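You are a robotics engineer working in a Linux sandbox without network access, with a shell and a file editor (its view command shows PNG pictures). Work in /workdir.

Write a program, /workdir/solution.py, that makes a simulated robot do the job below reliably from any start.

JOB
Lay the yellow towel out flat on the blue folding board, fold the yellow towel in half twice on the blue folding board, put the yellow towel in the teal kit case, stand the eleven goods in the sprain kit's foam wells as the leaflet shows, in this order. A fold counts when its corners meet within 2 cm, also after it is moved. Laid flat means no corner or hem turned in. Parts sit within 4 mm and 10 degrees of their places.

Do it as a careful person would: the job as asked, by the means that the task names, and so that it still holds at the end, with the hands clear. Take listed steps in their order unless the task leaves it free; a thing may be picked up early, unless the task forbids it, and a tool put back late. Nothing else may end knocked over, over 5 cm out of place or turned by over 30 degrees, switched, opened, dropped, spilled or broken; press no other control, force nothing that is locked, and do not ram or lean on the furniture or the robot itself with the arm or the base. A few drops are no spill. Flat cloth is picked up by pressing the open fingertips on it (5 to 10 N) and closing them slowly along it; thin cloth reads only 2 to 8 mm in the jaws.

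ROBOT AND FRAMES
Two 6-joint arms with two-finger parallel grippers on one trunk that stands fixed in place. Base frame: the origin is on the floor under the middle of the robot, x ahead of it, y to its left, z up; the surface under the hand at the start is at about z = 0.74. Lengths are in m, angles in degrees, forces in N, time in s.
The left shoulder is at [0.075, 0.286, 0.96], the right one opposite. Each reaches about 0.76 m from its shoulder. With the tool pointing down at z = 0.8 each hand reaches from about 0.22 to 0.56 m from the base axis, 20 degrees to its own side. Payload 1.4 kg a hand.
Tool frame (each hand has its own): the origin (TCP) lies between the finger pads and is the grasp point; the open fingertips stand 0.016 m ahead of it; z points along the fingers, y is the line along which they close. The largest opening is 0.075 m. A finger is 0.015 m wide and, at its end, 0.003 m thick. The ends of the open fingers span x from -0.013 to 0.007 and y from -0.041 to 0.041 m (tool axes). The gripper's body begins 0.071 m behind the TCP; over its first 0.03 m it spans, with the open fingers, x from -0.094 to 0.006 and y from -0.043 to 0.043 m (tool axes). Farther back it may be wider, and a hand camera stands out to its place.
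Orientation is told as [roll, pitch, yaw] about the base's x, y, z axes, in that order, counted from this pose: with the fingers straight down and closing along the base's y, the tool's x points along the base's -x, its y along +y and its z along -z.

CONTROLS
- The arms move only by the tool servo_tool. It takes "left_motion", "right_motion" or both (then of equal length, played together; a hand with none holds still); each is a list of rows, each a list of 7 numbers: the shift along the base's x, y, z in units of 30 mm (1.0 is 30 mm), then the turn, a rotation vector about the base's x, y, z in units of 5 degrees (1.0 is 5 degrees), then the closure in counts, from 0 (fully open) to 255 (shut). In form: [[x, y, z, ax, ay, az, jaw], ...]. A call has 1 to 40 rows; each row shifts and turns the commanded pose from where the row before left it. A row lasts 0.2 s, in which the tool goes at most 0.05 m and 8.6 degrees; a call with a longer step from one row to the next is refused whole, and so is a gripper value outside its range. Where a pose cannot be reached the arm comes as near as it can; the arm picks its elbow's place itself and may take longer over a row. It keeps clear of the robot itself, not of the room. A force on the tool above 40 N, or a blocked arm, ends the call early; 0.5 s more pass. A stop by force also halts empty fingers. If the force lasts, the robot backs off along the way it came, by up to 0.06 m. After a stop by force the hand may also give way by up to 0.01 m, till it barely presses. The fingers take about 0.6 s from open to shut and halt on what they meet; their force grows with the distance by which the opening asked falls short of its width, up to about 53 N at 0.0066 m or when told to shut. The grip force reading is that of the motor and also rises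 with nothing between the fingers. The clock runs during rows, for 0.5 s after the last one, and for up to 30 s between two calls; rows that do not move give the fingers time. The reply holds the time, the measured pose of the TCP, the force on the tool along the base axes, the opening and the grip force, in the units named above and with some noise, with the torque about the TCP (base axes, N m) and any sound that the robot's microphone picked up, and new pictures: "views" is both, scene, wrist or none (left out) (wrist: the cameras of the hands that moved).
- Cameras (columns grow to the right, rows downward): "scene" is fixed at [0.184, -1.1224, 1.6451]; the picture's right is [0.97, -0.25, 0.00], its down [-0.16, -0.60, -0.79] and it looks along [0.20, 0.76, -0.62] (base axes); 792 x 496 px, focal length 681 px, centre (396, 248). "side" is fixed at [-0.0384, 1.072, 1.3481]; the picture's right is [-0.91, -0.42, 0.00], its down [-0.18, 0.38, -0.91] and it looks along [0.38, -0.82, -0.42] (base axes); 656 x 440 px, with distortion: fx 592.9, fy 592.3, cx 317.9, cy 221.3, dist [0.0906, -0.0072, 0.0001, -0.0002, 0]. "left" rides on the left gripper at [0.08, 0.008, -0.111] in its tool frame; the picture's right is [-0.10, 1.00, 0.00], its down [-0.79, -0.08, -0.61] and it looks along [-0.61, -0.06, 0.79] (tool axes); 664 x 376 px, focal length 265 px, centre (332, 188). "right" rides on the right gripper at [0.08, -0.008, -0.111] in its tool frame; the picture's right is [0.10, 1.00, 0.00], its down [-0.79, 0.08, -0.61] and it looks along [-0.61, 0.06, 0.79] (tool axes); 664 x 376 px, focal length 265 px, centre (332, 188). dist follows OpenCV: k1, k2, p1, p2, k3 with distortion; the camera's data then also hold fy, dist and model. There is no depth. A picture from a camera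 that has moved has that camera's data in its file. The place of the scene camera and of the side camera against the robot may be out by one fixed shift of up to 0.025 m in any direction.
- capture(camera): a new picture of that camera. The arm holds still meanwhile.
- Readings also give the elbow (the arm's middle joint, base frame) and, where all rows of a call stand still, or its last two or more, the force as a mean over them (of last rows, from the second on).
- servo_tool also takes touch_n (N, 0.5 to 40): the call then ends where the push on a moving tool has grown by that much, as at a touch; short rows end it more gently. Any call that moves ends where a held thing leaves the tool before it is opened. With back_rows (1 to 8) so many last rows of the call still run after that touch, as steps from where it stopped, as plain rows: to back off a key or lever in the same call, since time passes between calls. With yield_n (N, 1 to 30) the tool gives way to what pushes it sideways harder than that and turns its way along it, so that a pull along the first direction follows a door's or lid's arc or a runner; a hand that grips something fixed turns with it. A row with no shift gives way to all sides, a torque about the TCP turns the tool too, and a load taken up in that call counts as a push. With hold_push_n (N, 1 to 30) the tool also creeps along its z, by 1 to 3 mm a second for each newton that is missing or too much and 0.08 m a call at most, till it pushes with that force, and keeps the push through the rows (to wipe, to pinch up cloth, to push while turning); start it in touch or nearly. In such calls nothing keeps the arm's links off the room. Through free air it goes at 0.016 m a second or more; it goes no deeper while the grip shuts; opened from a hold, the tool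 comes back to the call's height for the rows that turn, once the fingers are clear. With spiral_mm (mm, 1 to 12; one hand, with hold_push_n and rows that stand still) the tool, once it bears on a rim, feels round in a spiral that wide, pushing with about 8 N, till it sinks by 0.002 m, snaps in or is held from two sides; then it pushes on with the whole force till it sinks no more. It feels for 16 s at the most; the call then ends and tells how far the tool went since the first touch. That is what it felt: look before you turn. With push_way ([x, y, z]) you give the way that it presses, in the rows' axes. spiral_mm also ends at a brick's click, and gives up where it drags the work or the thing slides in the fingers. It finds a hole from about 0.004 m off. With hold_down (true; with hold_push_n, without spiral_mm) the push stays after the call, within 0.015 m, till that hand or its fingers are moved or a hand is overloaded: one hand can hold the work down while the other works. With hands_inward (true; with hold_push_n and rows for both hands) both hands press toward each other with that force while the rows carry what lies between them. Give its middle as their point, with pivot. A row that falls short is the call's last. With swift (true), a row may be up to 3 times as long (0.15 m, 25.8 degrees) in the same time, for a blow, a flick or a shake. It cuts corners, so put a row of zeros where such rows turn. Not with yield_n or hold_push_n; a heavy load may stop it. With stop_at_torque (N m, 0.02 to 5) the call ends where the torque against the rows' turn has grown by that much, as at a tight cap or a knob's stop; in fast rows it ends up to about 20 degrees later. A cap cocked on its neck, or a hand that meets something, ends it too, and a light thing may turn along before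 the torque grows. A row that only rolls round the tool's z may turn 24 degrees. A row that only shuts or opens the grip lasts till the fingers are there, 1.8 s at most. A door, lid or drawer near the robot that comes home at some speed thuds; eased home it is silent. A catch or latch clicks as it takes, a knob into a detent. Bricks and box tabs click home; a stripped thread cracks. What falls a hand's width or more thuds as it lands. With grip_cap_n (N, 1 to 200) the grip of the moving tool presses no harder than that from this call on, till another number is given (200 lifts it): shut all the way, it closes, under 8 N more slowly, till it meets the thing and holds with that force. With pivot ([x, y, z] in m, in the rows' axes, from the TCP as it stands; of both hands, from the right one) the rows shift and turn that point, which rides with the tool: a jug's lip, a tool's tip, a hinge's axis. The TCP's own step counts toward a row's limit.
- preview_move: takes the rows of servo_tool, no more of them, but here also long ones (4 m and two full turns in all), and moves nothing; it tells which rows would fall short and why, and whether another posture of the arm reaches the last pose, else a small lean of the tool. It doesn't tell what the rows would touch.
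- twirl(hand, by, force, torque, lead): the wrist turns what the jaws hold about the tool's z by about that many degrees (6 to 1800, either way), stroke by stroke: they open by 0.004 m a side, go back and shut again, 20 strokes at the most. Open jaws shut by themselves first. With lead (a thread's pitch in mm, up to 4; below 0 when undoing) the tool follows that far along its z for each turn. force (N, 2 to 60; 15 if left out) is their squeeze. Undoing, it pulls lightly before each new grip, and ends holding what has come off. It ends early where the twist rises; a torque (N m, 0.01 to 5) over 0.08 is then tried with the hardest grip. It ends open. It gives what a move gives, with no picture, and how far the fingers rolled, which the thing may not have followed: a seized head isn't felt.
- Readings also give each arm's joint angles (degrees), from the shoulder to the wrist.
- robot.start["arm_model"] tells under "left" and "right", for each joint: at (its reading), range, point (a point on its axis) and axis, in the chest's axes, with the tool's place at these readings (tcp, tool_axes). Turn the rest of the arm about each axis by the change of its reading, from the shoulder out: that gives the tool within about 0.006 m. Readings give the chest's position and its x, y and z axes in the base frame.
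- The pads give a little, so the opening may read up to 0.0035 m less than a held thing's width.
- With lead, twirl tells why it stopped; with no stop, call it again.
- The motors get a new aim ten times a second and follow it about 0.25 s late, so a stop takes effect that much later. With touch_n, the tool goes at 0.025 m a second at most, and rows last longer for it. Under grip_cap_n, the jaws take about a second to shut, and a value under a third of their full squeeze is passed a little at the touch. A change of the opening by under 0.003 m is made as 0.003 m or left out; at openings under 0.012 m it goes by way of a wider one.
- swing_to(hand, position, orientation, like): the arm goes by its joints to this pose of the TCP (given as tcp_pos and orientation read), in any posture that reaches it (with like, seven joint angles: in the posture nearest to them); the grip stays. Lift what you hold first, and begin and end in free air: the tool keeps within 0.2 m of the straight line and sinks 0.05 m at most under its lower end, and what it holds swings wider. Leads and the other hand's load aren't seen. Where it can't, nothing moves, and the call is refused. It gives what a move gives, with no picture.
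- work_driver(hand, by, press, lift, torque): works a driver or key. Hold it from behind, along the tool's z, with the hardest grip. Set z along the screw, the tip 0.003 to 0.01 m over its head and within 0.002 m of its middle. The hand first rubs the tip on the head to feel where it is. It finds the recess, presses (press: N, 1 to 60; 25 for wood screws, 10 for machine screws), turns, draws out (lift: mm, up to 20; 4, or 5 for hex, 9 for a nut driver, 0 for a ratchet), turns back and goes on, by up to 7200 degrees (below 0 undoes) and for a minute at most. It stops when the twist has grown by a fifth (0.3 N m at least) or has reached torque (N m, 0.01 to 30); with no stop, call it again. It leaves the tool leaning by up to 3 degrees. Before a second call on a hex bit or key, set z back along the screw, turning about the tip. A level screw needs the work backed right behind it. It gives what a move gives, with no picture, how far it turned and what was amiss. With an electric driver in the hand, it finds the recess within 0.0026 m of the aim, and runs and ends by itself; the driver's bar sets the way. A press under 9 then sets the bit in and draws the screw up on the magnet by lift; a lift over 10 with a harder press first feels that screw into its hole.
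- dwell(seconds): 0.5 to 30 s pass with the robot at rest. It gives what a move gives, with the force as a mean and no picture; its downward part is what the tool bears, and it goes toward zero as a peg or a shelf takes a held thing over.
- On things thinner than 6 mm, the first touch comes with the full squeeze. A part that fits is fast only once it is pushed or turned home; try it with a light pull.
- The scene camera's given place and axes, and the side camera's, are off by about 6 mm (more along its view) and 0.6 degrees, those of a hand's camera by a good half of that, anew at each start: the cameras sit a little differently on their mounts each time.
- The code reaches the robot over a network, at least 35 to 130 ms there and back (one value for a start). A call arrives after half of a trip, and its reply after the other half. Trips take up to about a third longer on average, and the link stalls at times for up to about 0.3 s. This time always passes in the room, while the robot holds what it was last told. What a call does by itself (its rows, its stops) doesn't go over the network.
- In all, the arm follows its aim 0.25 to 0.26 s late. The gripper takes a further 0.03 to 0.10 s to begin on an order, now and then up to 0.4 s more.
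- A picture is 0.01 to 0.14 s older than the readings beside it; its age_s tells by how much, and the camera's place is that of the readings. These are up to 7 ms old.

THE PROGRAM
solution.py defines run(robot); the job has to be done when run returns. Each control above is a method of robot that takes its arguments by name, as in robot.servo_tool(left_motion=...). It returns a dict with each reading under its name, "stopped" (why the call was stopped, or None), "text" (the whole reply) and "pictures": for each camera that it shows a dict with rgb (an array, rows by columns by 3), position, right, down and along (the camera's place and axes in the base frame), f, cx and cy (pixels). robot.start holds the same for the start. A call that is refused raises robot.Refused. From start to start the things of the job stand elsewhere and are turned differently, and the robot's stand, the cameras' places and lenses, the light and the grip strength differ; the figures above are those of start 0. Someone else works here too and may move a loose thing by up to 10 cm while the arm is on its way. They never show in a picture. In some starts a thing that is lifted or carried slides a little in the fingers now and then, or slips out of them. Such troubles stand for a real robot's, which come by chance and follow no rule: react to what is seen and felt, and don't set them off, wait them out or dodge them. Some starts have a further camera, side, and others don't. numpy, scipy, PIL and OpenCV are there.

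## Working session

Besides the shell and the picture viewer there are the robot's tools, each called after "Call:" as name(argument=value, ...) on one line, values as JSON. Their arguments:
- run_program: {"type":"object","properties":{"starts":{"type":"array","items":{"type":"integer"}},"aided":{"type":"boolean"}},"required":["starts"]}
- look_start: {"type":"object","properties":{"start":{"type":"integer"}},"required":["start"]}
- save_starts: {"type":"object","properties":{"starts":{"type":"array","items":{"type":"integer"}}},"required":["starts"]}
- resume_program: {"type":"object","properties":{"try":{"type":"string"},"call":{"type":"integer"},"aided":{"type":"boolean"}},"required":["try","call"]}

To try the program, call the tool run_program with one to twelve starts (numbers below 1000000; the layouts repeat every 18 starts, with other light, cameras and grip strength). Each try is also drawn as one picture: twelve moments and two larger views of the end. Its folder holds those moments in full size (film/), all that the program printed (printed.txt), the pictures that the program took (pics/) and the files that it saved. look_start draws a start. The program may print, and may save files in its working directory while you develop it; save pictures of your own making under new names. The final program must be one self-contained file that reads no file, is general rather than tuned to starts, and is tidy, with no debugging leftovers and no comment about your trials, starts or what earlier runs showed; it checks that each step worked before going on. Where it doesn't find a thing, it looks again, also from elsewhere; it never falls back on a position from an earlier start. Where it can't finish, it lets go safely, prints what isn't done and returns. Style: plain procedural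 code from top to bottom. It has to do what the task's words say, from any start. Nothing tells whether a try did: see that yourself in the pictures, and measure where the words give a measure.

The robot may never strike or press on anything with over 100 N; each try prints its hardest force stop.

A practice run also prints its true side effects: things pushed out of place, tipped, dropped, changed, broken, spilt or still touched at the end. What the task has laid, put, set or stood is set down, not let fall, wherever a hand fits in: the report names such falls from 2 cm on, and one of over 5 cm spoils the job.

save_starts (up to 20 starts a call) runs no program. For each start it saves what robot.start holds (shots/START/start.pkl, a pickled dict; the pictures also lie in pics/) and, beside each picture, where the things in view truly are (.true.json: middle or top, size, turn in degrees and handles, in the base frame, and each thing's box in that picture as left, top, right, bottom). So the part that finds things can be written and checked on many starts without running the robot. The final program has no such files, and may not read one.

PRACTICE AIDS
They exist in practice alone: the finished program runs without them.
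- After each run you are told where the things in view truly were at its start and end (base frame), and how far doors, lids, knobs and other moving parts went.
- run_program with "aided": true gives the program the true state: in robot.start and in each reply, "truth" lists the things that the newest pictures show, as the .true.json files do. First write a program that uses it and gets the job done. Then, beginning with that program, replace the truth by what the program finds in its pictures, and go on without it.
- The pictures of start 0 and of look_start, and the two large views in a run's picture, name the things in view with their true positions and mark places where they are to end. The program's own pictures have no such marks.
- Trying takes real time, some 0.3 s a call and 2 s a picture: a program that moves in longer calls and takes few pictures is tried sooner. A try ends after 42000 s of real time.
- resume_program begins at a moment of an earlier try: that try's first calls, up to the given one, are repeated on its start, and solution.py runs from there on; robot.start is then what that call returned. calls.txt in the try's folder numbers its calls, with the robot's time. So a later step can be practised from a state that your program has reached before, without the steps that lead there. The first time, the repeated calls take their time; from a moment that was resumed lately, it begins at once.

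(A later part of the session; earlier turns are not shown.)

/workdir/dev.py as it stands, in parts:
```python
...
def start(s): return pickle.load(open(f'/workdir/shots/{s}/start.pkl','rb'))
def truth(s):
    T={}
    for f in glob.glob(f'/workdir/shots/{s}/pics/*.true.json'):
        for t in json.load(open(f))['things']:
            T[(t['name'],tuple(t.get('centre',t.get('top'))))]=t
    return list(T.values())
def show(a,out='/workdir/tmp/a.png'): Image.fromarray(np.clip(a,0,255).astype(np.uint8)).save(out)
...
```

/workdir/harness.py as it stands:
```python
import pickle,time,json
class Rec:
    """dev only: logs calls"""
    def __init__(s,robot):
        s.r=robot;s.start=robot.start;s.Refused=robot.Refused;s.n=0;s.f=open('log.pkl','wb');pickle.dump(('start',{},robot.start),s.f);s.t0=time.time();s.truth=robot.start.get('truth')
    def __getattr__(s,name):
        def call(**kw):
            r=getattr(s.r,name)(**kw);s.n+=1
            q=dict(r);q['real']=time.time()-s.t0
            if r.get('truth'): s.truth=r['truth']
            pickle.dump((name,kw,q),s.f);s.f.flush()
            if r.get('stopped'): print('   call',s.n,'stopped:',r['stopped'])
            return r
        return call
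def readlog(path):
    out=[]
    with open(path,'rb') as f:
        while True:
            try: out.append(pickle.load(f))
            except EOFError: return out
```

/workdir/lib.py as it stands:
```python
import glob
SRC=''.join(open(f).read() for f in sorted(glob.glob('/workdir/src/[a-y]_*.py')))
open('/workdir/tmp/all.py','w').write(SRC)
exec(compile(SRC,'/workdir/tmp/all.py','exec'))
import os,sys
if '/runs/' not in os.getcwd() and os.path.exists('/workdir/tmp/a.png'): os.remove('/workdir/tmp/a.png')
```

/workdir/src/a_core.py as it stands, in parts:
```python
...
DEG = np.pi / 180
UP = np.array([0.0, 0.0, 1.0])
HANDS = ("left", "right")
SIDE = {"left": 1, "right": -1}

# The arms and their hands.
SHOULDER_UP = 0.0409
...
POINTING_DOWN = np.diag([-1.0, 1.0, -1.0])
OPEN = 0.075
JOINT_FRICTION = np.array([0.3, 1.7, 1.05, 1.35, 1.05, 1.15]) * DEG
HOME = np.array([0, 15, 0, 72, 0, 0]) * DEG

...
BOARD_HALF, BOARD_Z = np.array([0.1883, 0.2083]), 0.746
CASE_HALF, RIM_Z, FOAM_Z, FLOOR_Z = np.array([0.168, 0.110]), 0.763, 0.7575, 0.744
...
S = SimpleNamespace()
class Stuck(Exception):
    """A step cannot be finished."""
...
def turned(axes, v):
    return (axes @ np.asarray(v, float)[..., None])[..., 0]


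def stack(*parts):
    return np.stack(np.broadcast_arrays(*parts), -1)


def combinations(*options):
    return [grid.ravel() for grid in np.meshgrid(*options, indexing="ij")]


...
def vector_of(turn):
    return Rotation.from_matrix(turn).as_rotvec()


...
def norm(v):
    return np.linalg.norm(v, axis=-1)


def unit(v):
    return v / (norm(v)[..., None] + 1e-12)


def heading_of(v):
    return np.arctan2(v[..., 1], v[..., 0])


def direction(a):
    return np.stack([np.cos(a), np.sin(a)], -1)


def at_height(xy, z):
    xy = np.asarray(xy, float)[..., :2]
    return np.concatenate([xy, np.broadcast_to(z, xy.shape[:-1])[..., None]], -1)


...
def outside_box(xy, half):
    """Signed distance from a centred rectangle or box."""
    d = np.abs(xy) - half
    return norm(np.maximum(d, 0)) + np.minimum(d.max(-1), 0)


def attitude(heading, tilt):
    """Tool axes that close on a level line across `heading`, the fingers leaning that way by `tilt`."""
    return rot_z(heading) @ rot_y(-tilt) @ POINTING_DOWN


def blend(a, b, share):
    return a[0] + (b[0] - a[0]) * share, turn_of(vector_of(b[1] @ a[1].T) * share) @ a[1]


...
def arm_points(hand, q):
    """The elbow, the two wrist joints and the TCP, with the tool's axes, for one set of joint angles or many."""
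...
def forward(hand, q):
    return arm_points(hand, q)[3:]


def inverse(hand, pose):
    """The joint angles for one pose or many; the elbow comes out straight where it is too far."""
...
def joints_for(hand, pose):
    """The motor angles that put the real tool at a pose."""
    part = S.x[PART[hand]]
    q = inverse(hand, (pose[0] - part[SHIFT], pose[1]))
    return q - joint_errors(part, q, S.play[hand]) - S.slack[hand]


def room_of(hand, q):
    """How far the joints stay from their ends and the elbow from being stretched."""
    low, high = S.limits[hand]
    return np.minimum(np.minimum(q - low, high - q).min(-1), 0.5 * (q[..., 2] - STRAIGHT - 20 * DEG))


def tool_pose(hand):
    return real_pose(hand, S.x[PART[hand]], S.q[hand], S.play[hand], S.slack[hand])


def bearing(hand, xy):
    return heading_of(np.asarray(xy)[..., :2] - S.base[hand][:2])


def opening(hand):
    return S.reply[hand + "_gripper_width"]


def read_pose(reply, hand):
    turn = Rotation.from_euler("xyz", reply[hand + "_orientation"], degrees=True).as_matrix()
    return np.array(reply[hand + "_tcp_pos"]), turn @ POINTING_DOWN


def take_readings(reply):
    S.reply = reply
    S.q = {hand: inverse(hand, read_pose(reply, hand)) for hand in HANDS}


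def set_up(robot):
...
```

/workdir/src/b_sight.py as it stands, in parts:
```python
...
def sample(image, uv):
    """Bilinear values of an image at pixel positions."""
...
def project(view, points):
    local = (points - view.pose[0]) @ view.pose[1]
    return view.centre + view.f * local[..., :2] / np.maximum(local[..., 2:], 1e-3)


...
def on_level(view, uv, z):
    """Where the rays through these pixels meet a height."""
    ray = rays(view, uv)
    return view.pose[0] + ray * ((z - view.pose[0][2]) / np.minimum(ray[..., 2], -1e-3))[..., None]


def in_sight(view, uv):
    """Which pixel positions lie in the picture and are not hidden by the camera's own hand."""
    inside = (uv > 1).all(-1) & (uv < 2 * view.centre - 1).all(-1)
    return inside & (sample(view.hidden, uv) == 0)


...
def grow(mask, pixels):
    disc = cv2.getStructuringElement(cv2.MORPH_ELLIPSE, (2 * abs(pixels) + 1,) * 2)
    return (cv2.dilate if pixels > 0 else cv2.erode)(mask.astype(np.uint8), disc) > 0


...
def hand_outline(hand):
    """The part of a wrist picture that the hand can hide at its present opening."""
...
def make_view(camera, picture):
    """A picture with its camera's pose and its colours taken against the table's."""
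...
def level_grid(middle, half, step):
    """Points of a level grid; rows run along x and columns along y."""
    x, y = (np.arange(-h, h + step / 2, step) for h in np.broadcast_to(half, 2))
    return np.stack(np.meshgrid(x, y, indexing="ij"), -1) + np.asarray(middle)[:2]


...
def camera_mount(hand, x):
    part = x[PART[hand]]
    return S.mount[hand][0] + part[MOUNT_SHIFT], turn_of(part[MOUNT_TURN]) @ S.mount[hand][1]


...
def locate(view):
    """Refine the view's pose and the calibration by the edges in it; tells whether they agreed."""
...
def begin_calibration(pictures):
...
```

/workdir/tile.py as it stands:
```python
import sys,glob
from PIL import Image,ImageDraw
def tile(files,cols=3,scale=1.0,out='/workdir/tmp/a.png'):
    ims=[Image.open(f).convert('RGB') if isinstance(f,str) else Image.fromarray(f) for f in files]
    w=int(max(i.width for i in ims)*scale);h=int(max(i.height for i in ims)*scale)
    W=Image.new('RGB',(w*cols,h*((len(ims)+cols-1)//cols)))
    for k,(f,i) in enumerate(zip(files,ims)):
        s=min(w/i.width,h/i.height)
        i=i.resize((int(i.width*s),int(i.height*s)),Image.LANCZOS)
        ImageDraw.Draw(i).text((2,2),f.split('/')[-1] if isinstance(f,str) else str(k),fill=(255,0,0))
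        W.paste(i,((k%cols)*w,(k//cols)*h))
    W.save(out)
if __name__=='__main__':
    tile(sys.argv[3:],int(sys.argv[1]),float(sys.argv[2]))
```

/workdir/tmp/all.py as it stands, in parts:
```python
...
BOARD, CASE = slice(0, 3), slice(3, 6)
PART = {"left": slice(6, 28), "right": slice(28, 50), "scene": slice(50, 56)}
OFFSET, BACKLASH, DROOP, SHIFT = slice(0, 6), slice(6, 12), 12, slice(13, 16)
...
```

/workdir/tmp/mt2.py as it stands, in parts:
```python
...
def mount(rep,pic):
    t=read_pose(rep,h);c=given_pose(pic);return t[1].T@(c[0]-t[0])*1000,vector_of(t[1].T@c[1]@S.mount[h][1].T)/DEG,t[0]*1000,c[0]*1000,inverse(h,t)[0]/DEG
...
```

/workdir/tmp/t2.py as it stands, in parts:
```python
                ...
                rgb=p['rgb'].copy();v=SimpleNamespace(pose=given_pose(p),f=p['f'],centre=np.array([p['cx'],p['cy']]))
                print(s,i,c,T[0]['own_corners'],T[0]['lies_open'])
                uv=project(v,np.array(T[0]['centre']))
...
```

```bash
cd /workdir && cat > src/c_move.py <<'E'


# ------------------------------------------------------------------------------------------------ motion
# The joints stick, so each one is aimed ahead of its goal by its friction. A small filter for each joint
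# keeps track of that friction and of where the motors are aimed.

def jaw_count(width):
    return float(np.clip(255 * (1 - width / OPEN), 0, 255))


def rows_for(hand, path, widths):
    """Rows that lead the motors along a path of joint angles, and how far each joint last turns one way."""
    q, friction, rows, run = S.q[hand], S.friction[hand], [], np.zeros(6)
    play = np.clip((inverse(hand, S.aim[hand]) - q) / friction, -1, 1)
    beyond = inverse(hand, S.aim[hand]) - q - play * friction
    for goal, width in zip(path, widths):
        play = np.clip(play + (goal - q) / (0.06 * DEG), -1, 1)
        run = np.where(run * (goal - q) >= 0, run, 0) + goal - q
        beyond = beyond * (goal == q)
        q, last, S.aim[hand] = goal, S.aim[hand], forward(hand, goal + friction * play + beyond)
        turn = vector_of(S.aim[hand][1] @ last[1].T)
        rows.append([*(S.aim[hand][0] - last[0]) / 0.03, *turn / (5 * DEG), jaw_count(width)])
    return np.array(rows), run


def learn_friction(hand, run, travel):
    aim, ways = inverse(hand, S.aim[hand]), np.sign(run)
    for j in np.flatnonzero(np.abs(run) > 0.3 * DEG):
        change = min(travel[j] / (15 * DEG), 1) + 0.05
        doubt = S.doubt[hand][j] + np.diag([1, 0.2]) * change * (0.2 * JOINT_FRICTION[j]) ** 2
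        slope = np.array([1, ways[j]])
        gain = doubt @ slope / (slope @ doubt @ slope + (0.04 * DEG + 0.07 * JOINT_FRICTION[j]) ** 2)
        surprise = aim[j] - S.q[hand][j] - ways[j] * S.friction[hand][j]
        change = np.clip(gain[1] * surprise, -0.15 * JOINT_FRICTION[j], 0.15 * JOINT_FRICTION[j])
        S.friction[hand][j] = np.clip(S.friction[hand][j] + change, 0.5 * JOINT_FRICTION[j], 1.5 * JOINT_FRICTION[j])
        S.doubt[hand][j] = doubt - np.outer(gain, slope @ doubt)
        aim[j] -= gain[0] * surprise
    S.aim[hand] = forward(hand, aim)


def forget_aim(hand, lead=1):
    """After a touch or a stop the motors' aim is known only roughly."""
    S.aim[hand] = forward(hand, S.q[hand] + lead * S.friction[hand] * S.play[hand])
    S.doubt[hand][:, 0, 0] += (3 * DEG) ** 2


def split_rows(rows):
    """The same motion, with every row that is too long for one step cut into parts."""
    sizes = np.max([np.maximum(norm(r[:, :3]) / 1.6, norm(r[:, 3:6]) / 1.65) for r in rows.values()], 0)
    parts = np.maximum(np.ceil(sizes), 1).astype(int)
    return {hand: np.repeat(r / np.c_[np.tile(parts[:, None], 6), np.ones(len(r))], parts, 0)
            for hand, r in rows.items()}


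def send(rows, **options):
    """Play rows for one hand or both; tells whether they ran to their end."""
    rows = split_rows(rows)
    for first in range(0, len(next(iter(rows.values()))), 40):
        motions = {hand + "_motion": r[first:first + 40].tolist() for hand, r in rows.items()}
        take_readings(S.robot.servo_tool(**motions, **options))
        if S.reply["stopped"] or "out of reach" in S.reply["text"]:
            return False
    return True


def follow(paths, widths=None, free=True, **options):
    """Move one hand or both along paths of joint angles, with the openings that go with them."""
    rows, runs, before = {}, {}, S.q
    for hand, path in paths.items():
        width = np.broadcast_to((widths or {}).get(hand, S.jaw[hand]), len(path))
        rows[hand], runs[hand] = rows_for(hand, path, width)
        S.jaw[hand] = width[-1]
    done = send(rows, **options)
    for hand, run in runs.items():
        S.play[hand] = np.where(np.abs(run) > 0.3 * DEG, np.sign(run), S.play[hand])
        if not done or "hold_push_n" in options:
            forget_aim(hand, lead=done)
        elif free:
            learn_friction(hand, run, np.abs(S.q[hand] - before[hand]))
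    return done


def shares_of(length, stride, ease):
    """How far along a way each row ends; the last rows get shorter when easing out."""
    last = [step for step in (0.002, 0.006, 0.015) if ease and step < stride]
    while sum(last) >= length and last:
        last.pop()
    count = int(np.ceil((length - sum(last)) / stride + 1e-9))
    return np.cumsum([(length - sum(last)) / count + 1e-9] * count + last[::-1]) / (length + 1e-9 * count)


def way_between(hand, a, b):
    """The length of a move, in which turns of the tool and of the joints count as well."""
    turns = np.abs(joints_for(hand, b) - joints_for(hand, a)) * [0.3, 0.4, 0.35, 0.3, 0.3, 0.3]
    return max(norm(b[0] - a[0]), 0.3 * norm(vector_of(b[1] @ a[1].T)), turns.max())


def glide(plans, stride=0.03, widths=None, **options):
    """Move one hand or both in straight lines through their poses, `stride` at most in each row."""
    now = {hand: tool_pose(hand) for hand in plans}
    paths = {hand: [] for hand in plans}
    legs = list(zip(*plans.values()))
    for poses, leg_stride in zip(legs, np.broadcast_to(stride, len(legs))):
        length = max(way_between(hand, now[hand], pose) for hand, pose in zip(plans, poses))
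        for hand, pose in zip(plans, poses):
            shares = shares_of(length, leg_stride, poses is legs[-1])
            paths[hand] += [joints_for(hand, blend(now[hand], pose, share)) for share in shares]
            now[hand] = pose
    return follow(paths, widths, **options)


def swing(poses, widths=None):
    """Move one hand or both through free air, each joint evenly."""
    length = max(way_between(hand, tool_pose(hand), pose) for hand, pose in poses.items())
    shares = shares_of(length, 0.04, True)[:, None]
    return follow({hand: S.q[hand] + (joints_for(hand, pose) - S.q[hand]) * shares
                   for hand, pose in poses.items()}, widths)


def work_jaws(widths, **options):
    """Change the openings row by row while the hands stay where they are."""
    return follow({hand: [S.q[hand]] * len(widths[hand]) for hand in widths}, widths, **options)


def shifted(pose, shift):
    return pose[0] + shift, pose[1]


def look(camera):
    picture = S.robot.capture(camera=camera)["pictures"][camera]
    if camera in HANDS:
        tcp, axes = read_pose(S.reply, camera)
        place, turn = S.mount[camera]
        S.mount[camera] = place + np.clip(axes.T @ (picture["position"] - tcp) - place, -7e-4, 7e-4) / 5, turn
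    view = make_view(camera, picture)
    locate(view)
    if camera in HANDS:
        S.slack[camera] = view.slack[:6]
    return view


# ---------------------------------------------------------------------------------------- choosing poses

def strain_of(hand, q):
    """A cost for postures near the joints' ends or with a stretched elbow."""
    room = room_of(hand, q)
    return np.where(room > 1.5 * DEG, np.maximum(1 - room / (14 * DEG), 0) ** 2, np.inf)


def pose_for_tip(hand, tip, heading, tilt, freedom=60 * DEG):
    """The easiest pose with the fingertips at a point and about the wanted heading and tilt, and its cost."""
    turns, tilts = combinations(np.linspace(-freedom, freedom, 25), np.arange(-20, 91, 2.5) * DEG)
    axes = attitude(heading + turns, tilts)
    places = tip - axes @ FINGERTIPS
    cost = turns ** 2 + (tilts - tilt) ** 2 + 2 * strain_of(hand, joints_for(hand, (places, axes)))
    cost[(places + axes @ S.mount[hand][0])[:, 2] < BOARD_Z + 0.025] = np.inf
    best = cost.argmin()
    return (places[best], axes[best]), cost[best]


def tip_of(hand):
    tcp, axes = tool_pose(hand)
    return tcp + axes @ FINGERTIPS


def viewpoint(hand, points, lowest, allowed=None):
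    """A pose from which a hand's camera sees as many of the points as it can, closely and steeply."""
    middle = (points.min(0) + points.max(0)) / 2
    turns, tilts, distances, columns = combinations(
        np.arange(-75, 76, 15) * DEG, np.arange(-15, 66, 8) * DEG, np.geomspace(0.17, 0.7, 12), [-0.7, 0, 0.7])
    axes = attitude(bearing(hand, middle) + turns, tilts)
    place, turn = camera_mount(hand, S.x)
    cameras = middle - turned(axes @ turn, unit(stack(columns, -0.42, 1))) * distances[:, None]
    places = cameras - axes @ place
    q = joints_for(hand, (places, axes))
    local = (points - cameras[:, None]) @ axes @ turn
    uv = S.lens[hand][1] + S.lens[hand][0] * local[..., :2] / np.maximum(local[..., 2:], 1e-3)
    seen = in_sight(SimpleNamespace(centre=S.lens[hand][1], hidden=hand_outline(hand)), uv) & (uv[..., 1] > 8)
    steep = (cameras - middle)[:, 2] / distances
    cost = 8 * (1 - seen.mean(1)) + np.log(distances / np.maximum(steep, 0.05)) + strain_of(hand, q)
    cost += 0.15 * np.abs(q - S.q[hand]).max(1) + 0.15 * np.abs(columns)
    cost[np.minimum(places[:, 2], cameras[:, 2] - 0.02) < lowest] = np.inf
    cost[(places[:, 0] < 0.2) | (arm_gap(hand, q) < 0.03)] = np.inf
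    if allowed is not None:
        cost[~allowed(places)] = np.inf
    if not np.isfinite(cost.min()):
        raise Stuck("there is no place to look from")
    return places[cost.argmin()], axes[cost.argmin()]


def arm_balls(hand, q):
    """Centres and radii of balls that roughly cover an arm with its hand and camera."""
    elbow, joint, centre, tcp, axes = arm_points(hand, q + S.x[PART[hand]][OFFSET])
    links = [elbow + (joint - elbow) * share for share in (0, 0.25, 0.5, 0.75, 1)] + [centre]
    parts = [(-0.044, 0, -0.115), (-0.044, 0, -0.06), (-0.01, 0, -0.015), S.mount[hand][0]]
    centres = np.stack(links + [tcp + axes @ part for part in parts], -2)
    return centres, np.array([0.05, 0.04, 0.04, 0.04, 0.05, 0.05, 0.045, 0.07, 0.045, 0.02])


def arm_gap(hand, q, other_q=None):
    """The free distance between an arm in these postures and the other arm."""
    own, radii = arm_balls(hand, q)
    other = arm_balls(OTHER[hand], S.q[OTHER[hand]] if other_q is None else other_q)[0]
    return (norm(own[..., None, :] - other[..., None, :, :]) - radii - radii[:, None]).min((-1, -2))
E
python3 - <<'E'
p='/workdir/src/a_core.py';s=open(p).read()
s=s.replace('SIDE = {"left": 1, "right": -1}\n','SIDE = {"left": 1, "right": -1}\nOTHER = {"left": "right", "right": "left"}\n')
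s=s.replace("OPEN = 0.075\n","FINGERTIPS = np.array([0.004, 0.0, 0.016])\nOPEN = 0.075\n")
open(p,'w').write(s)
E
cat > tmp/r2.py <<'E'
import sys;sys.path.insert(0,'/workdir')
from lib import *
from dev import *
import time
st=start(10)
class R: start=st
set_up(R);begin_calibration(st['pictures'])
for r in (.45,.5,.55,.6,.62,.64,.66,.68,.7):
  for z in (.748,1.02,1.15):
    tip=at_height(S.base['right'][:2]+r*direction(.8),z);p,c=pose_for_tip('right',tip,.8,0);q=joints_for('right',p)
    print(r,z,'cost %.2f'%c,'tilt',round(np.arccos(-p[1][2,2])/DEG),(q/DEG).round(),end=' | ')
  print()
B=S.x[BOARD][:2]
for h,c,half in(('left',B,.15),('left',B+[-.05,-.07],.14),('right',B+[-.05,-.12],.1),('right',B+[-.05,-.07],.14)):
    t=time.time();pts=at_height(level_grid(c,half,half/3).reshape(-1,2),BOARD_Z);p=viewpoint(h,pts,.86);print(h,p[0],np.arccos(-p[1][2,2])/DEG,joints_for(h,p)/DEG,time.time()-t)
E
python3 tmp/r2.py
```

```text
0.45 0.748 cost 0.01 tilt 2 [ 45.  62. -29.  57.  -0.   5.] | 0.45 1.02 cost 0.23 tilt 28 [ 45.  26. -29.  67.   0.   5.] | 0.45 1.15 cost 0.77 tilt 50 [ 44.  12. -30.  59.   1.   5.] | 
0.5 0.748 cost 0.07 tilt 15 [ 45.  60. -26.  43.  -0.   5.] | 0.5 1.02 cost 0.43 tilt 38 [ 45.  27. -27.  53.   0.   5.] | 0.5 1.15 cost 1.01 tilt 58 [ 44.  15. -28.  47.   1.   5.] | 
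0.55 0.748 cost 0.19 tilt 25 [ 45.  62. -28.  33.   0.   5.] | 0.55 1.02 cost 0.63 tilt 45 [ 45.  32. -30.  44.   0.   5.] | 0.55 1.15 cost 1.27 tilt 63 [ 45.  23. -34.  40.   1.   5.] | 
0.6 0.748 cost 0.40 tilt 35 [ 45.  65. -32.  23.   0.   5.] | 0.6 1.02 cost 0.92 tilt 55 [ 45.  35. -28.  29.   1.   5.] | 0.6 1.15 cost 1.60 tilt 72 [ 45.  26. -29.  22.   1.   5.] | 
0.62 0.748 cost 0.51 tilt 40 [ 45.  66. -31.  16.   0.   5.] | 0.62 1.02 cost 1.04 tilt 58 [ 45.  38. -32.  27.   1.   5.] | 0.62 1.15 cost 1.74 tilt 75 [ 45.  29. -32.  19.   1.   5.] | 
0.64 0.748 cost 0.64 tilt 45 [ 45.  68. -31.  10.   0.   5.] | 0.64 1.02 cost 1.19 tilt 63 [ 45.  40. -30.  19.   1.   5.] | 0.64 1.15 cost 1.94 tilt 78 [ 45.  33. -35.  16.   1.   5.] | 
0.66 0.748 cost 0.81 tilt 50 [ 45.  70. -33.   4.   0.   5.] | 0.66 1.02 cost 1.37 tilt 65 [ 45.  43. -34.  17.   1.   5.] | 0.66 1.15 cost 2.14 tilt 82 [ 45.  35. -33.   7.   1.   5.] | 
0.68 0.748 cost 1.64 tilt 50 [ 45.  77. -47.  11.   0.   5.] | 0.68 1.02 cost 1.56 tilt 70 [ 45.  46. -33.   9.   1.   5.] | 0.68 1.15 cost 2.39 tilt 88 [ 45.  38. -33.  -1.   1.   6.] | 
0.7 0.748 cost inf tilt 20 [ 38.  89. -76.  92.  15.  56.] | 0.7 1.02 cost 1.80 tilt 75 [ 45.  48. -34.   2.   1.   5.] | 0.7 1.15 cost 2.79 tilt 90 [ 45.  43. -39.  -2.   1.   6.] | 
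left [0.2274 0.2603 0.9176] 49.0 [-46.8434 -46.3346  62.909   50.3016  45.3073 -56.1175] 0.04596281051635742
left [0.2873 0.1808 1.001 ] 25.000000000000004 [-35.4806  -6.8889  15.3148  75.153   24.9013 -72.2055] 0.04458022117614746
right [0.3934 0.0041 1.0165] 32.99999999999999 [ 35.9755  28.8235 -27.9479  68.6014  24.7577 -40.3806] 0.04937410354614258
right [ 0.3072 -0.0849  1.061 ] 41.0 [ 30.442   -6.7116   7.8536  58.3896  26.7476 -30.321 ] 0.046033620834350586
```

```bash
cd /workdir && cat > tmp/b1.py <<'E'
import sys;sys.path.insert(0,'/workdir')
from lib import *
from dev import *
ims=[]
def box(im,v,lo,hi,col):
    C=np.array([[x,y,z] for x in (lo[0],hi[0]) for y in (lo[1],hi[1]) for z in (lo[2],hi[2])]);uv=project(v,C).astype(int)
    for i in range(8):
        for b in (1,2,4):
            if not i&b: cv2.line(im,tuple(uv[i]),tuple(uv[i|b]),col,1)
for s in (3,8,0,15):
    st=start(s)
    class R: start=st
    set_up(R);v=begin_calibration(st['pictures'])[0];im=np.ascontiguousarray(255*(v.rgb/255)**.6)
    box(im,v,(-.02,-.38,.84),(.14,.38,.9),(255,0,0))
    for t in truth(s):
        if 'leaf' in t['name']: print(s,t,S.x[BOARD],S.x[CASE])
    ims.append(im)
show(np.vstack([np.hstack(ims[:2]),np.hstack(ims[2:])]))
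print(st['arm_model']['left']['point'],st['chest position'])
E
python3 tmp/b1.py
```

```text
15 {'name': 'leaflet', 'centre': [0.694, 0.048, 0.873], 'size': [0.42, 0.193, 0.265], 'yaw': -82.0, 'tilt': 0, 'foot_top_z': [0.74, 1.005], 'box': [262, 216, 421, 336]} [0.3556 0.3021 0.0067] [ 0.3703 -0.0355  0.0218]
[[0.06, 0.3, -0.0409], [0.0774, 0.2901, 0.0], [0.0774, 0.2901, 0.0], [0.1262, 0.2626, 0.258], [0.3455, 0.1387, 0.2451], [0.3783, 0.1202, 0.1702], [0.3428, 0.1394, 0.1359]] [0.0001, 0.0, 0.96]
```

View /workdir/tmp/a.png

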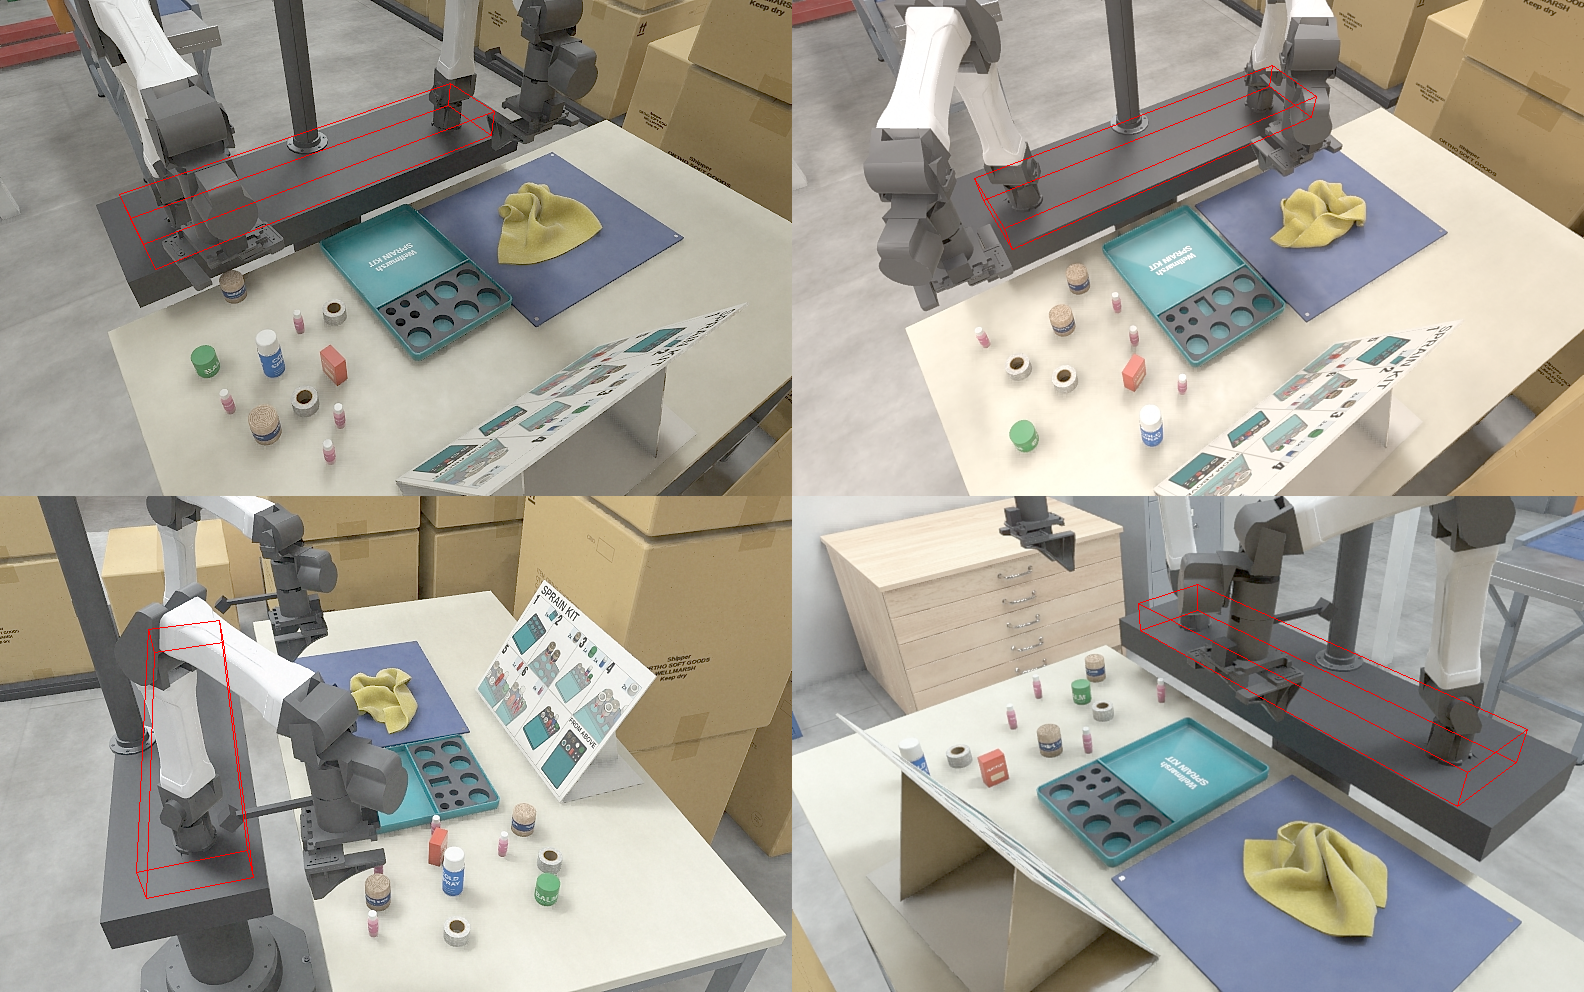

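```bash
cd /workdir && cat > tmp/b2.py <<'E'
import sys;sys.path.insert(0,'/workdir')
from lib import *
from dev import *
V={}
for s in (3,8,0,15):
    class R: start=start(s)
    set_up(R);V[s]=begin_calibration(R.start['pictures'])[0]
def tri(obs,flip=()):
    f=lambda p:np.concatenate([project(V[s],p*[1,-1 if s in flip else 1,1])-uv for s,uv in obs.items()]);r=least_squares(f,[.1,-.4,.85]);print(r.x,r.fun.round(1))
tri({3:(135,277),8:(129,282),0:(272,399),15:(685,334)},(15,))
tri({3:(141,307),8:(134,312),0:(273,424),15:(688,365)},(15,))
tri({3:(97,206),0:(100,422),15:(778,262)},(15,))
# leaflet foot corners
for s,uv in ((3,(396,485)),(0,(562,305)),(15,(366,463))): print(s,on_level(V[s],np.array(uv,float),.74),S.x[BOARD])
E
python3 tmp/b2.py
```

```text
[ 0.1708 -0.4511  0.8659] [-24.1  10.7  56.5 -13.6   4.4   2.7  20.6  -1.8]
[ 0.1714 -0.4631  0.812 ] [-25.6   5.6  53.9 -22.4   9.    7.2  15.4   2.5]
[-0.0754 -0.4256  0.8572] [-1.5 -1.   2.2  5.6 -3.2 -5.3]
3 [ 0.6424 -0.2164  0.74  ] [0.3556 0.3021 0.0067]
0 [ 0.7398 -0.2496  0.74  ] [0.3556 0.3021 0.0067]
15 [0.5751 0.2514 0.74  ] [0.3556 0.3021 0.0067]
```

```bash
cd /workdir && sed -i 's/8:(129,282),//; s/8:(134,312),//' tmp/b2.py && python3 tmp/b2.py | head -3
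```

```text
[ 0.1605 -0.4207  0.8431] [-1.6  8.4 -3.  -1.5 -0.7 -4.2]
[ 0.1578 -0.4322  0.789 ] [-4.2  1.3 -0.6  2.4 -4.5 -2.6]
[-0.0754 -0.4256  0.8572] [-1.5 -1.   2.2  5.6 -3.2 -5.3]
```

```bash
cd /workdir
python3 - <<'E'
p='/workdir/src/a_core.py';s=open(p).read()
s=s.replace("HOME = np.array","BEAM_MIDDLE, BEAM_HALF = np.array([0.04, 0.0, 0.82]), np.array([0.122, 0.435, 0.034])\nHOME = np.array")
open(p,'w').write(s)
p='/workdir/src/c_move.py';s=open(p).read()
s=s.replace('''    cost = turns ** 2 + (tilts - tilt) ** 2 + 2 * strain_of(hand, joints_for(hand, (places, axes)))
    cost[(places + axes @ S.mount[hand][0])[:, 2] < BOARD_Z + 0.025] = np.inf
''','''    q = joints_for(hand, (places, axes))
    cost = turns ** 2 + (tilts - tilt) ** 2 + 2 * strain_of(hand, q)
    cost[((places + axes @ S.mount[hand][0])[:, 2] < RIM_Z + 0.02) | (body_gap(hand, q) < 0.008)] = np.inf
''')
s=s.replace("cost[(places[:, 0] < 0.2) | (arm_gap(hand, q) < 0.03)] = np.inf","cost[(body_gap(hand, q) < 0.03) | (arm_gap(hand, q) < 0.03)] = np.inf")
s+='''

def body_gap(hand, q):
    """The free distance between a hand in these postures and the robot's beam, post and shoulder."""
    centres, radii = arm_balls(hand, q)
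    centres, radii = centres[..., 5:, :], radii[5:]
    shoulder = centres - S.base[hand]
    shoulder[..., 2] = np.maximum(shoulder[..., 2] - 0.05, 0)
    gaps = [outside_box(centres - BEAM_MIDDLE, BEAM_HALF), norm(centres[..., :2]) - 0.05, norm(shoulder) - 0.05]
    return (np.min(gaps, 0) - radii).min(-1)
'''
open(p,'w').write(s)
E
cat > src/e_towel.py <<'E'


# ------------------------------------------------------------------------------------- seeing the towel

TOWEL, MAP_STEP = 0.25, 0.0015
INSET, PINCH = 0.022, 0.045


def towel_shape(views):
    """The towel's outline on the board as evenly spaced points, and which of them were clearly seen."""
    grid = level_grid(S.x[BOARD], BOARD_HALF + 0.12, MAP_STEP)
    towel, ground = np.zeros((2,) + grid.shape[:2], bool)
    for view in views:
        uv = project(view, at_height(grid, BOARD_Z + 0.002))
        yellow = sample(view.yellow, uv) > 0.4
        towel |= in_sight(view, uv) & yellow
        ground |= in_sight(view, uv) & ~yellow & (sample(view.blue | view.teal | view.pale, uv) > 0.5)
    patches, count = ndimage.label(grow(grow(towel & ~ground, -2), 2))
    sizes = np.bincount(patches.ravel(), minlength=2)[1:]
    if sizes.max() * MAP_STEP ** 2 < 0.05 * TOWEL ** 2:
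        return None
    mask = ndimage.binary_fill_holes(towel & ~ground & grow(patches == sizes.argmax() + 1, 4))
    cells = max(cv2.findContours(mask.astype(np.uint8), cv2.RETR_EXTERNAL, cv2.CHAIN_APPROX_NONE)[0], key=len)[:, 0]
    line = ndimage.gaussian_filter1d(grid[cells[:, 1], cells[:, 0]], 1, axis=0, mode="wrap")
    run = np.r_[0, np.cumsum(norm(np.diff(line, axis=0)))]
    even = np.arange(0, run[-1], 0.002)
    clear = grow(ground, 5)[cells[:, 1], cells[:, 0]]
    return SimpleNamespace(outline=np.c_[np.interp(even, run, line[:, 0]), np.interp(even, run, line[:, 1])],
                           clear=np.interp(even, run, clear) > 0.5, area=mask.sum() * MAP_STEP ** 2,
                           mask=mask, grid=grid, views=views)


def corner_at(shape, index):
    """The outline's point at an index, the directions of the two hems from it, and the heading between them."""
    point = shape.outline[index]
    ways = [unit((np.take(shape.outline, index + side * np.arange(6, 18), 0, mode="wrap") - point).mean(0))
            for side in (1, -1)]
    return SimpleNamespace(point=point, hems=ways, inward=heading_of(ways[0] + ways[1]),
                           angle=np.arccos(np.clip(ways[0] @ ways[1], -1, 1)))


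def survey_towel(hand, points, more=2):
    """Look at a part of the board, and again from elsewhere while the towel's outline is not all clear."""
    views = []
    for _ in range(more + 1):
        travel(hand, viewpoint(hand, at_height(points, BOARD_Z), BOARD_Z + 0.12))
        views.append(look(hand))
        shape = towel_shape(views)
        if shape is not None and shape.clear.mean() > 0.98:
            break
        if shape is not None:
            points = shape.outline[~shape.clear][::4]
    return shape


def patch(middle, half):
    return level_grid(middle, half, np.min(half) / 3).reshape(-1, 2)


# ----------------------------------------------------------------------------------- handling the towel

def rest_pose(hand):
    return S.base[hand] + [0.24, 0.03 * SIDE[hand], 0.04], attitude(0, 10 * DEG)


def travel(hand, pose, width=None):
    """Go to a pose through free air, first rising if the hand is low."""
    if tool_pose(hand)[0][2] < BOARD_Z + 0.08:
        glide({hand: [shifted(tool_pose(hand), (BOARD_Z + 0.1 - tool_pose(hand)[0][2]) * UP)]})
    swing({hand: pose}, None if width is None else {hand: width})


def heading_now(hand):
    return heading_of(tool_pose(hand)[1][:, 1]) - np.pi / 2


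def pinch_pose(hand, xy, inward, z=BOARD_Z + 0.005):
    """The easiest pose that pinches across the given direction, and its cost."""
    options = [pose_for_tip(hand, at_height(xy, z), inward + turn, 10 * DEG) for turn in (0, np.pi)]
    return min(options, key=lambda option: option[1])


def holds_cloth(hand):
    return 0.0012 < opening(hand) < 0.03


def pinch(hand, xy, inward, width=PINCH, push=7):
    """Press the open fingertips on the cloth and close them; tells whether they hold it."""
    pose, cost = pinch_pose(hand, xy, inward)
    if not np.isfinite(cost):
        return False
    travel(hand, shifted(pose, 0.07 * UP), width)
    glide({hand: [shifted(pose, 0.012 * UP)]}, 0.02)
    glide({hand: [pose]}, 0.005, free=False)
    work_jaws({hand: np.r_[[width] * 4, np.linspace(width, 0, 8), 0]}, hold_push_n=push, push_way=[0, 0, -1])
    glide({hand: [shifted(tool_pose(hand), 0.035 * UP)]}, 0.015)
    return holds_cloth(hand)


def lead(ways, stride=0.03, **options):
    """Lead the fingertips of one hand or both through stops of (point, heading, tilt)."""
    plans = {}
    for hand, stops in ways.items():
        plans[hand], costs = zip(*[pose_for_tip(hand, *stop) for stop in stops])
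        if not np.isfinite(costs).all():
            raise Stuck("the towel's way is out of reach")
    glide(plans, stride, **options)
    return all(holds_cloth(hand) for hand in ways)


def let_go(hands, width=0.04):
    work_jaws({hand: np.linspace(0.004, width, 4) for hand in hands}, free=False)
    glide({hand: [shifted(tool_pose(hand), 0.06 * UP - 0.02 * tool_pose(hand)[1][:, 2])] for hand in hands}, 0.02)


def lay_out(ends, headings, away, length, drag):
    """Let the cloth hang from the hands, then draw it over the board till they are at their ends.

    The cloth comes to lie from the hands toward the heading `away`.
    """
    ways, high = {}, BOARD_Z + length + 0.02
    for hand, end in ends.items():
        def stop(back, z):
            return at_height(end + back * direction(away), z), headings[hand], 20 * DEG
        tip = tip_of(hand)
        ways[hand] = [(at_height(tip, BOARD_Z + 0.6 * length), heading_now(hand), 20 * DEG),
                      stop(length + drag - 0.03, high), stop(length + drag, high),
                      stop(drag / 2 + 0.03, BOARD_Z + 0.04), stop(0, BOARD_Z + 0.02)]
    return lead(ways, [0.035, 0.035, 0.02, 0.03, 0.025])


def set_down(hands):
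    glide({hand: [shifted(tool_pose(hand), (BOARD_Z + 0.004 - tip_of(hand)[2]) * UP)] for hand in hands},
          0.008, free=False)
    let_go(hands)


def towel_place():
    """The near right corner of the place on the board that both arms reach best."""
    near, right = S.x[BOARD][:2] - BOARD_HALF
    return np.array([np.clip(0.275, near + 0.012, near + 2 * BOARD_HALF[0] - TOWEL - 0.018), right + 0.02])


def inside_corner(corner, inset=None):
    return corner.point + (inset or INSET) * direction(corner.inward)


def farthest_corner(shape, scores):
    return corner_at(shape, np.where(shape.clear, scores, -np.inf).argmax())
E
cat > devlib.py <<'E'
import sys,os,pickle,traceback
from harness import *
np.set_printoptions(precision=3,suppress=True,linewidth=220)
F=open('dev.txt','w') if '/runs/' in os.getcwd() else sys.stdout
def P(*a): print(*a,file=F,flush=True)
def start_no(): return int(os.getcwd().split('start')[-1].split('_')[0])
def true_towel():
    T=[t for t in (S.robot.truth or []) if 'towel' in t['name']]
    return T[0] if T else None
def map_image(shape,marks=(),T=None,title=''):
    g=level_grid(S.x[BOARD],.23,.0015)[::-1,::-1];im=np.zeros(g.shape[:2]+(3,),np.float32)
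    for v in shape.views[::-1]:
        uv=project(v,at_height(g,BOARD_Z+.002));m=in_sight(v,uv);im[m]=sample(v.rgb,uv)[m]
    im=np.ascontiguousarray(im.astype(np.uint8));px=lambda p:tuple(np.round((g[0,0]-np.asarray(p)[:2])[::-1]/.0015).astype(int).tolist())
    for p,c in zip(shape.outline[::2],shape.clear[::2]): cv2.circle(im,px(p),0,(0,255,0) if c else (255,0,255))
    for p in marks: cv2.drawMarker(im,px(p),(255,255,255),0,9)
    if T:
        for k,p in enumerate(T['own_corners']): cv2.circle(im,px(p),4,(255,0,0));cv2.putText(im,'%d:%d'%(k,p[2]*1000-746),tuple(np.array(px(p))+5),0,.35,(255,255,255))
    cv2.putText(im,title,(3,12),0,.42,(255,80,80));return im
NOTE=[0]
def note(tag,shape=None,marks=()):
    T=true_towel();NOTE[0]+=1
    P(tag,'call',S.robot.n,'t',S.reply['clock'],'real %d'%(time.time()-S.robot.t0),'open',[opening(h) for h in HANDS],'area %.2f'%(shape.area/TOWEL**2) if shape else '',T and (T['lies_open'],T['own_corners']))
    if shape is not None: cv2.imwrite('m%02d.png'%NOTE[0],map_image(shape,marks,T,'%d %s %s'%(start_no(),tag,T and T['lies_open']))[...,::-1])
E
cat > solution.py <<'E'
import sys,os;sys.path.insert(0,'/workdir')
exec(open('/workdir/lib.py').read());exec(open('/workdir/devlib.py').read())
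def hang(tag,hands):
    S.robot.capture(camera='scene');T=true_towel()
    if T: P('  ',tag,[(h,(norm(np.array(T['own_corners'])-tip_of(h))*1000).round(),opening(h)) for h in hands])
def job(robot,s):
    global INSET,PINCH
    variant=s%2;INSET,PINCH=[(.022,.045),(.03,.035),(.018,.03)][s%3];P('variant',variant,INSET,PINCH,S.x[BOARD])
    B=S.x[BOARD][:2];N=towel_place();right=B[1]-BOARD_HALF[1]
    swing({'right':rest_pose('right')})
    sh=survey_towel('left',patch(B,.15))
    mid=sh.outline.mean(0);c=farthest_corner(sh,norm(sh.outline-mid));p=inside_corner(c);note('heap',sh,[p])
    assert pinch('left',p,c.inward,PINCH);hang('P',['left'])
    x=max(.36,B[0]-.08)
    assert lay_out({'left':np.array([x,right+.42])},{'left':-40*DEG},-np.pi/2,.355,.06)
    sh=survey_towel('right',patch((x,right+.12),.12),0);c=farthest_corner(sh,norm(sh.outline-tip_of('left')[:2]));p=inside_corner(c);note('tail',sh,[p])
    assert pinch('right',p,c.inward,PINCH);hang('C',HANDS)
    if variant:
        let_go(['left']);travel('left',rest_pose('left'))
        assert lay_out({'right':np.array([x-.03,right-.04])},{'right':70*DEG},np.pi/2,.34,.0+.04)
        sh=survey_towel('left',patch((x,right+.22),.12),0);c=farthest_corner(sh,norm(sh.outline-tip_of('right')[:2]))
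        p=c.point+.055*c.hems[0]+.012*c.hems[1];note('tail2',sh,[p])
        assert pinch('left',p,c.inward,PINCH);hang('A',HANDS)
    span=norm(tip_of('left')-tip_of('right'));P('span',span)
    e=N+[.01,0]
    assert lay_out({'right':e,'left':e+[0,span]},{'right':70*DEG,'left':-60*DEG},0,.21,.07);hang('tri',HANDS)
    let_go(['left'])
    sh=survey_towel('left',patch(e+[.12,.16],.13),0);c=farthest_corner(sh,sh.outline[:,0]);p=inside_corner(c);note('apex',sh,[p])
    assert pinch('left',p,c.inward,PINCH);hang('B',HANDS)
    span=norm(tip_of('left')-tip_of('right'));P('span',span)
    a=INSET/2**.5;e=N+a;span=np.clip(span,TOWEL-2*a-.008,TOWEL-2*a+.01)
    assert lay_out({'right':e,'left':e+[0,span]},{'right':45*DEG,'left':-45*DEG},0,.24,.05);hang('sheet',HANDS)
    set_down(HANDS);swing({'right':rest_pose('right')})
    sh=survey_towel('left',patch(N+.125,.15));note('flat',sh)
def run(robot):
    robot=Rec(robot);set_up(robot);begin_calibration(robot.start['pictures'])
    try: job(robot,start_no())
    except Exception: P(traceback.format_exc()[-600:]);P(S.reply['stopped'],S.reply['text'][:300])
E
cat > fake.py <<'E'
"""dev: kinematic stand-in for the robot to catch code errors; pictures are the start's"""
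import sys;sys.path.insert(0,'/workdir')
import pickle,numpy as np
from scipy.spatial.transform import Rotation as Ro
class Fake:
    Refused=RuntimeError
    def __init__(s,n): s.start=pickle.load(open(f'/workdir/shots/{n}/start.pkl','rb'));s.r=dict(s.start);s.r['stopped']=None
    def servo_tool(s,**kw):
        r=dict(s.r);r['pictures']={};r['text']=''
        for h in('left','right'):
            for row in kw.get(h+'_motion',[]):
                r[h+'_tcp_pos']=list(np.array(r[h+'_tcp_pos'])+np.array(row[:3])*.03)
                r[h+'_orientation']=list((Ro.from_rotvec(np.array(row[3:6])*5,degrees=True)*Ro.from_euler('xyz',r[h+'_orientation'],degrees=True)).as_euler('xyz',degrees=True))
                r[h+'_gripper_width']=max(.003,.075*(1-row[6]/255))
        r['clock']+=.5+.2*len(kw.get('left_motion') or kw['right_motion']);s.r=r;return r
    def capture(s,camera): return {'pictures':{camera:s.start['pictures'][camera]}}
E
mkdir -p tmp/runs/x_start10 && cd tmp/runs/x_start10 && python3 - <<'E'
import sys;sys.path.insert(0,'/workdir')
import solution as M,fake
orig=M.survey_towel
M.survey_towel=lambda h,p,more=2:(M.travel(h,M.viewpoint(h,M.at_height(p,.746),.866)),M.towel_shape([M.look('scene')]))[1]
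M.run(fake.Fake(10));print(open('dev.txt').read())
E
```

```text
variant 0 0.03 0.035 [0.452 0.348 0.005]
heap call 3 t 4.2 real 1 open [0.075, 0.075] area 0.49 None
tail call 13 t 28.0 real 2 open [0.003, 0.075] area 0.49 None
Traceback (most recent call last):
  File "/workdir/solution.py", line 37, in run
    try: job(robot,start_no())
         ~~~^^^^^^^^^^^^^^^^^^
  File "/workdir/solution.py", line 17, in job
    assert pinch('right',p,c.inward,PINCH);hang('C',HANDS)
           ~~~~~^^^^^^^^^^^^^^^^^^^^^^^^^^
AssertionError

None 
```

```bash
cd /workdir && cat > tmp/dry.py <<'E'
import sys,os;sys.path.insert(0,'/workdir')
for s in map(int,sys.argv[1:]):
    os.makedirs(f'/workdir/tmp/runs/x_start{s}',exist_ok=True);os.chdir(f'/workdir/tmp/runs/x_start{s}')
    M={'__name__':'m'};exec(compile(open('/workdir/solution.py').read(),'solution.py','exec'),M);import fake
    M['survey_towel']=lambda h,p,more=2:(M['travel'](h,M['viewpoint'](h,M['at_height'](p,.746),.866)),M['towel_shape']([M['look']('scene')]))[1]
    pp=M['pinch']
    def pinch(h,xy,*a,**k):
        if h=='right': xy=M['towel_place']()+[.08,.03]
        return pp(h,xy,*a,**k)
    M['pinch']=pinch
    M['run'](fake.Fake(s));print(s,open('dev.txt').read()[-420:])
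E
python3 tmp/dry.py 10 3 5 2
```

```text
10 variant 0 0.03 0.035 [0.452 0.348 0.005]
heap call 3 t 4.2 real 2 open [0.075, 0.075] area 0.49 None
tail call 13 t 28.0 real 2 open [0.003, 0.075] area 0.49 None
span 0.36542383195798545
apex call 25 t 49.699999999999996 real 3 open [0.04, 0.003] area 0.49 None
span 0.37121644900744494
flat call 39 t 78.99999999999999 real 4 open [0.04, 0.04] area 0.49 None

3 ght':np.array([x-.03,right-.04])},{'right':70*DEG},np.pi/2,.34,.0+.04)
           ~~~~~~~^^^^^^^^^^^^^^^^^^^^^^^^^^^^^^^^^^^^^^^^^^^^^^^^^^^^^^^^^^^^^^^^^^^^^^^^^^^
  File "/workdir/tmp/all.py", line 991, in lay_out
    return lead(ways, [0.035, 0.035, 0.02, 0.03, 0.025])
  File "/workdir/tmp/all.py", line 968, in lead
    raise Stuck("the towel's way is out of reach")
m.Stuck: the towel's way is out of reach

None 

5 0.03 [0.4   0.201 0.012]
heap call 3 t 4.2 real 2 open [0.075, 0.075] area 0.41 None
tail call 13 t 30.800000000000004 real 2 open [0.003, 0.075] area 0.41 None
tail2 call 26 t 57.300000000000004 real 3 open [0.04, 0.003] area 0.41 None
span 0.3830458714801479
apex call 38 t 84.4 real 4 open [0.04, 0.003] area 0.41 None
span 0.3317688511990562
flat call 52 t 113.29999999999998 real 5 open [0.04, 0.04] area 0.41 None

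2 variant 0 0.018 0.03 [0.457 0.346 0.004]
heap call 3 t 3.8 real 1 open [0.075, 0.075] area 0.48 None
tail call 12 t 25.1 real 1 open [0.003, 0.075] area 0.48 None
span 0.3671357116231563
apex call 24 t 46.79999999999999 real 1 open [0.04, 0.003] area 0.48 None
span 0.26510318466324656
flat call 38 t 75.69999999999997 real 2 open [0.04, 0.04] area 0.48 None
```

```bash
cd /workdir && python3 - <<'E'
p='/workdir/src/e_towel.py';s=open(p).read()
s=s.replace("def lay_out(ends, headings, away, length, drag):","def lay_out(ends, headings, away, length, drag, low=0.02):")
s=s.replace("stop(drag / 2 + 0.03, BOARD_Z + 0.04), stop(0, BOARD_Z + 0.02)]","stop(drag / 2 + 0.03, BOARD_Z + low + 0.02), stop(0, BOARD_Z + low)]")
open(p,'w').write(s)
p='/workdir/solution.py';s=open(p).read()
s=s.replace("np.array([x-.03,right-.04])},{'right':70*DEG},np.pi/2,.34,.0+.04)","np.array([x-.03,right-.12])},{'right':60*DEG},np.pi/2,.34,.04,.05)")
open(p,'w').write(s)
E
python3 tmp/dry.py 3 17 7 | grep -v '^ '
```

```text
3 t':np.array([x-.03,right-.12])},{'right':60*DEG},np.pi/2,.34,.04,.05)
m.Stuck: the towel's way is out of reach

None 

17 t':np.array([x-.03,right-.12])},{'right':60*DEG},np.pi/2,.34,.04,.05)
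m.Stuck: the towel's way is out of reach

None 

7 t':np.array([x-.03,right-.12])},{'right':60*DEG},np.pi/2,.34,.04,.05)
m.Stuck: the towel's way is out of reach

None 
```

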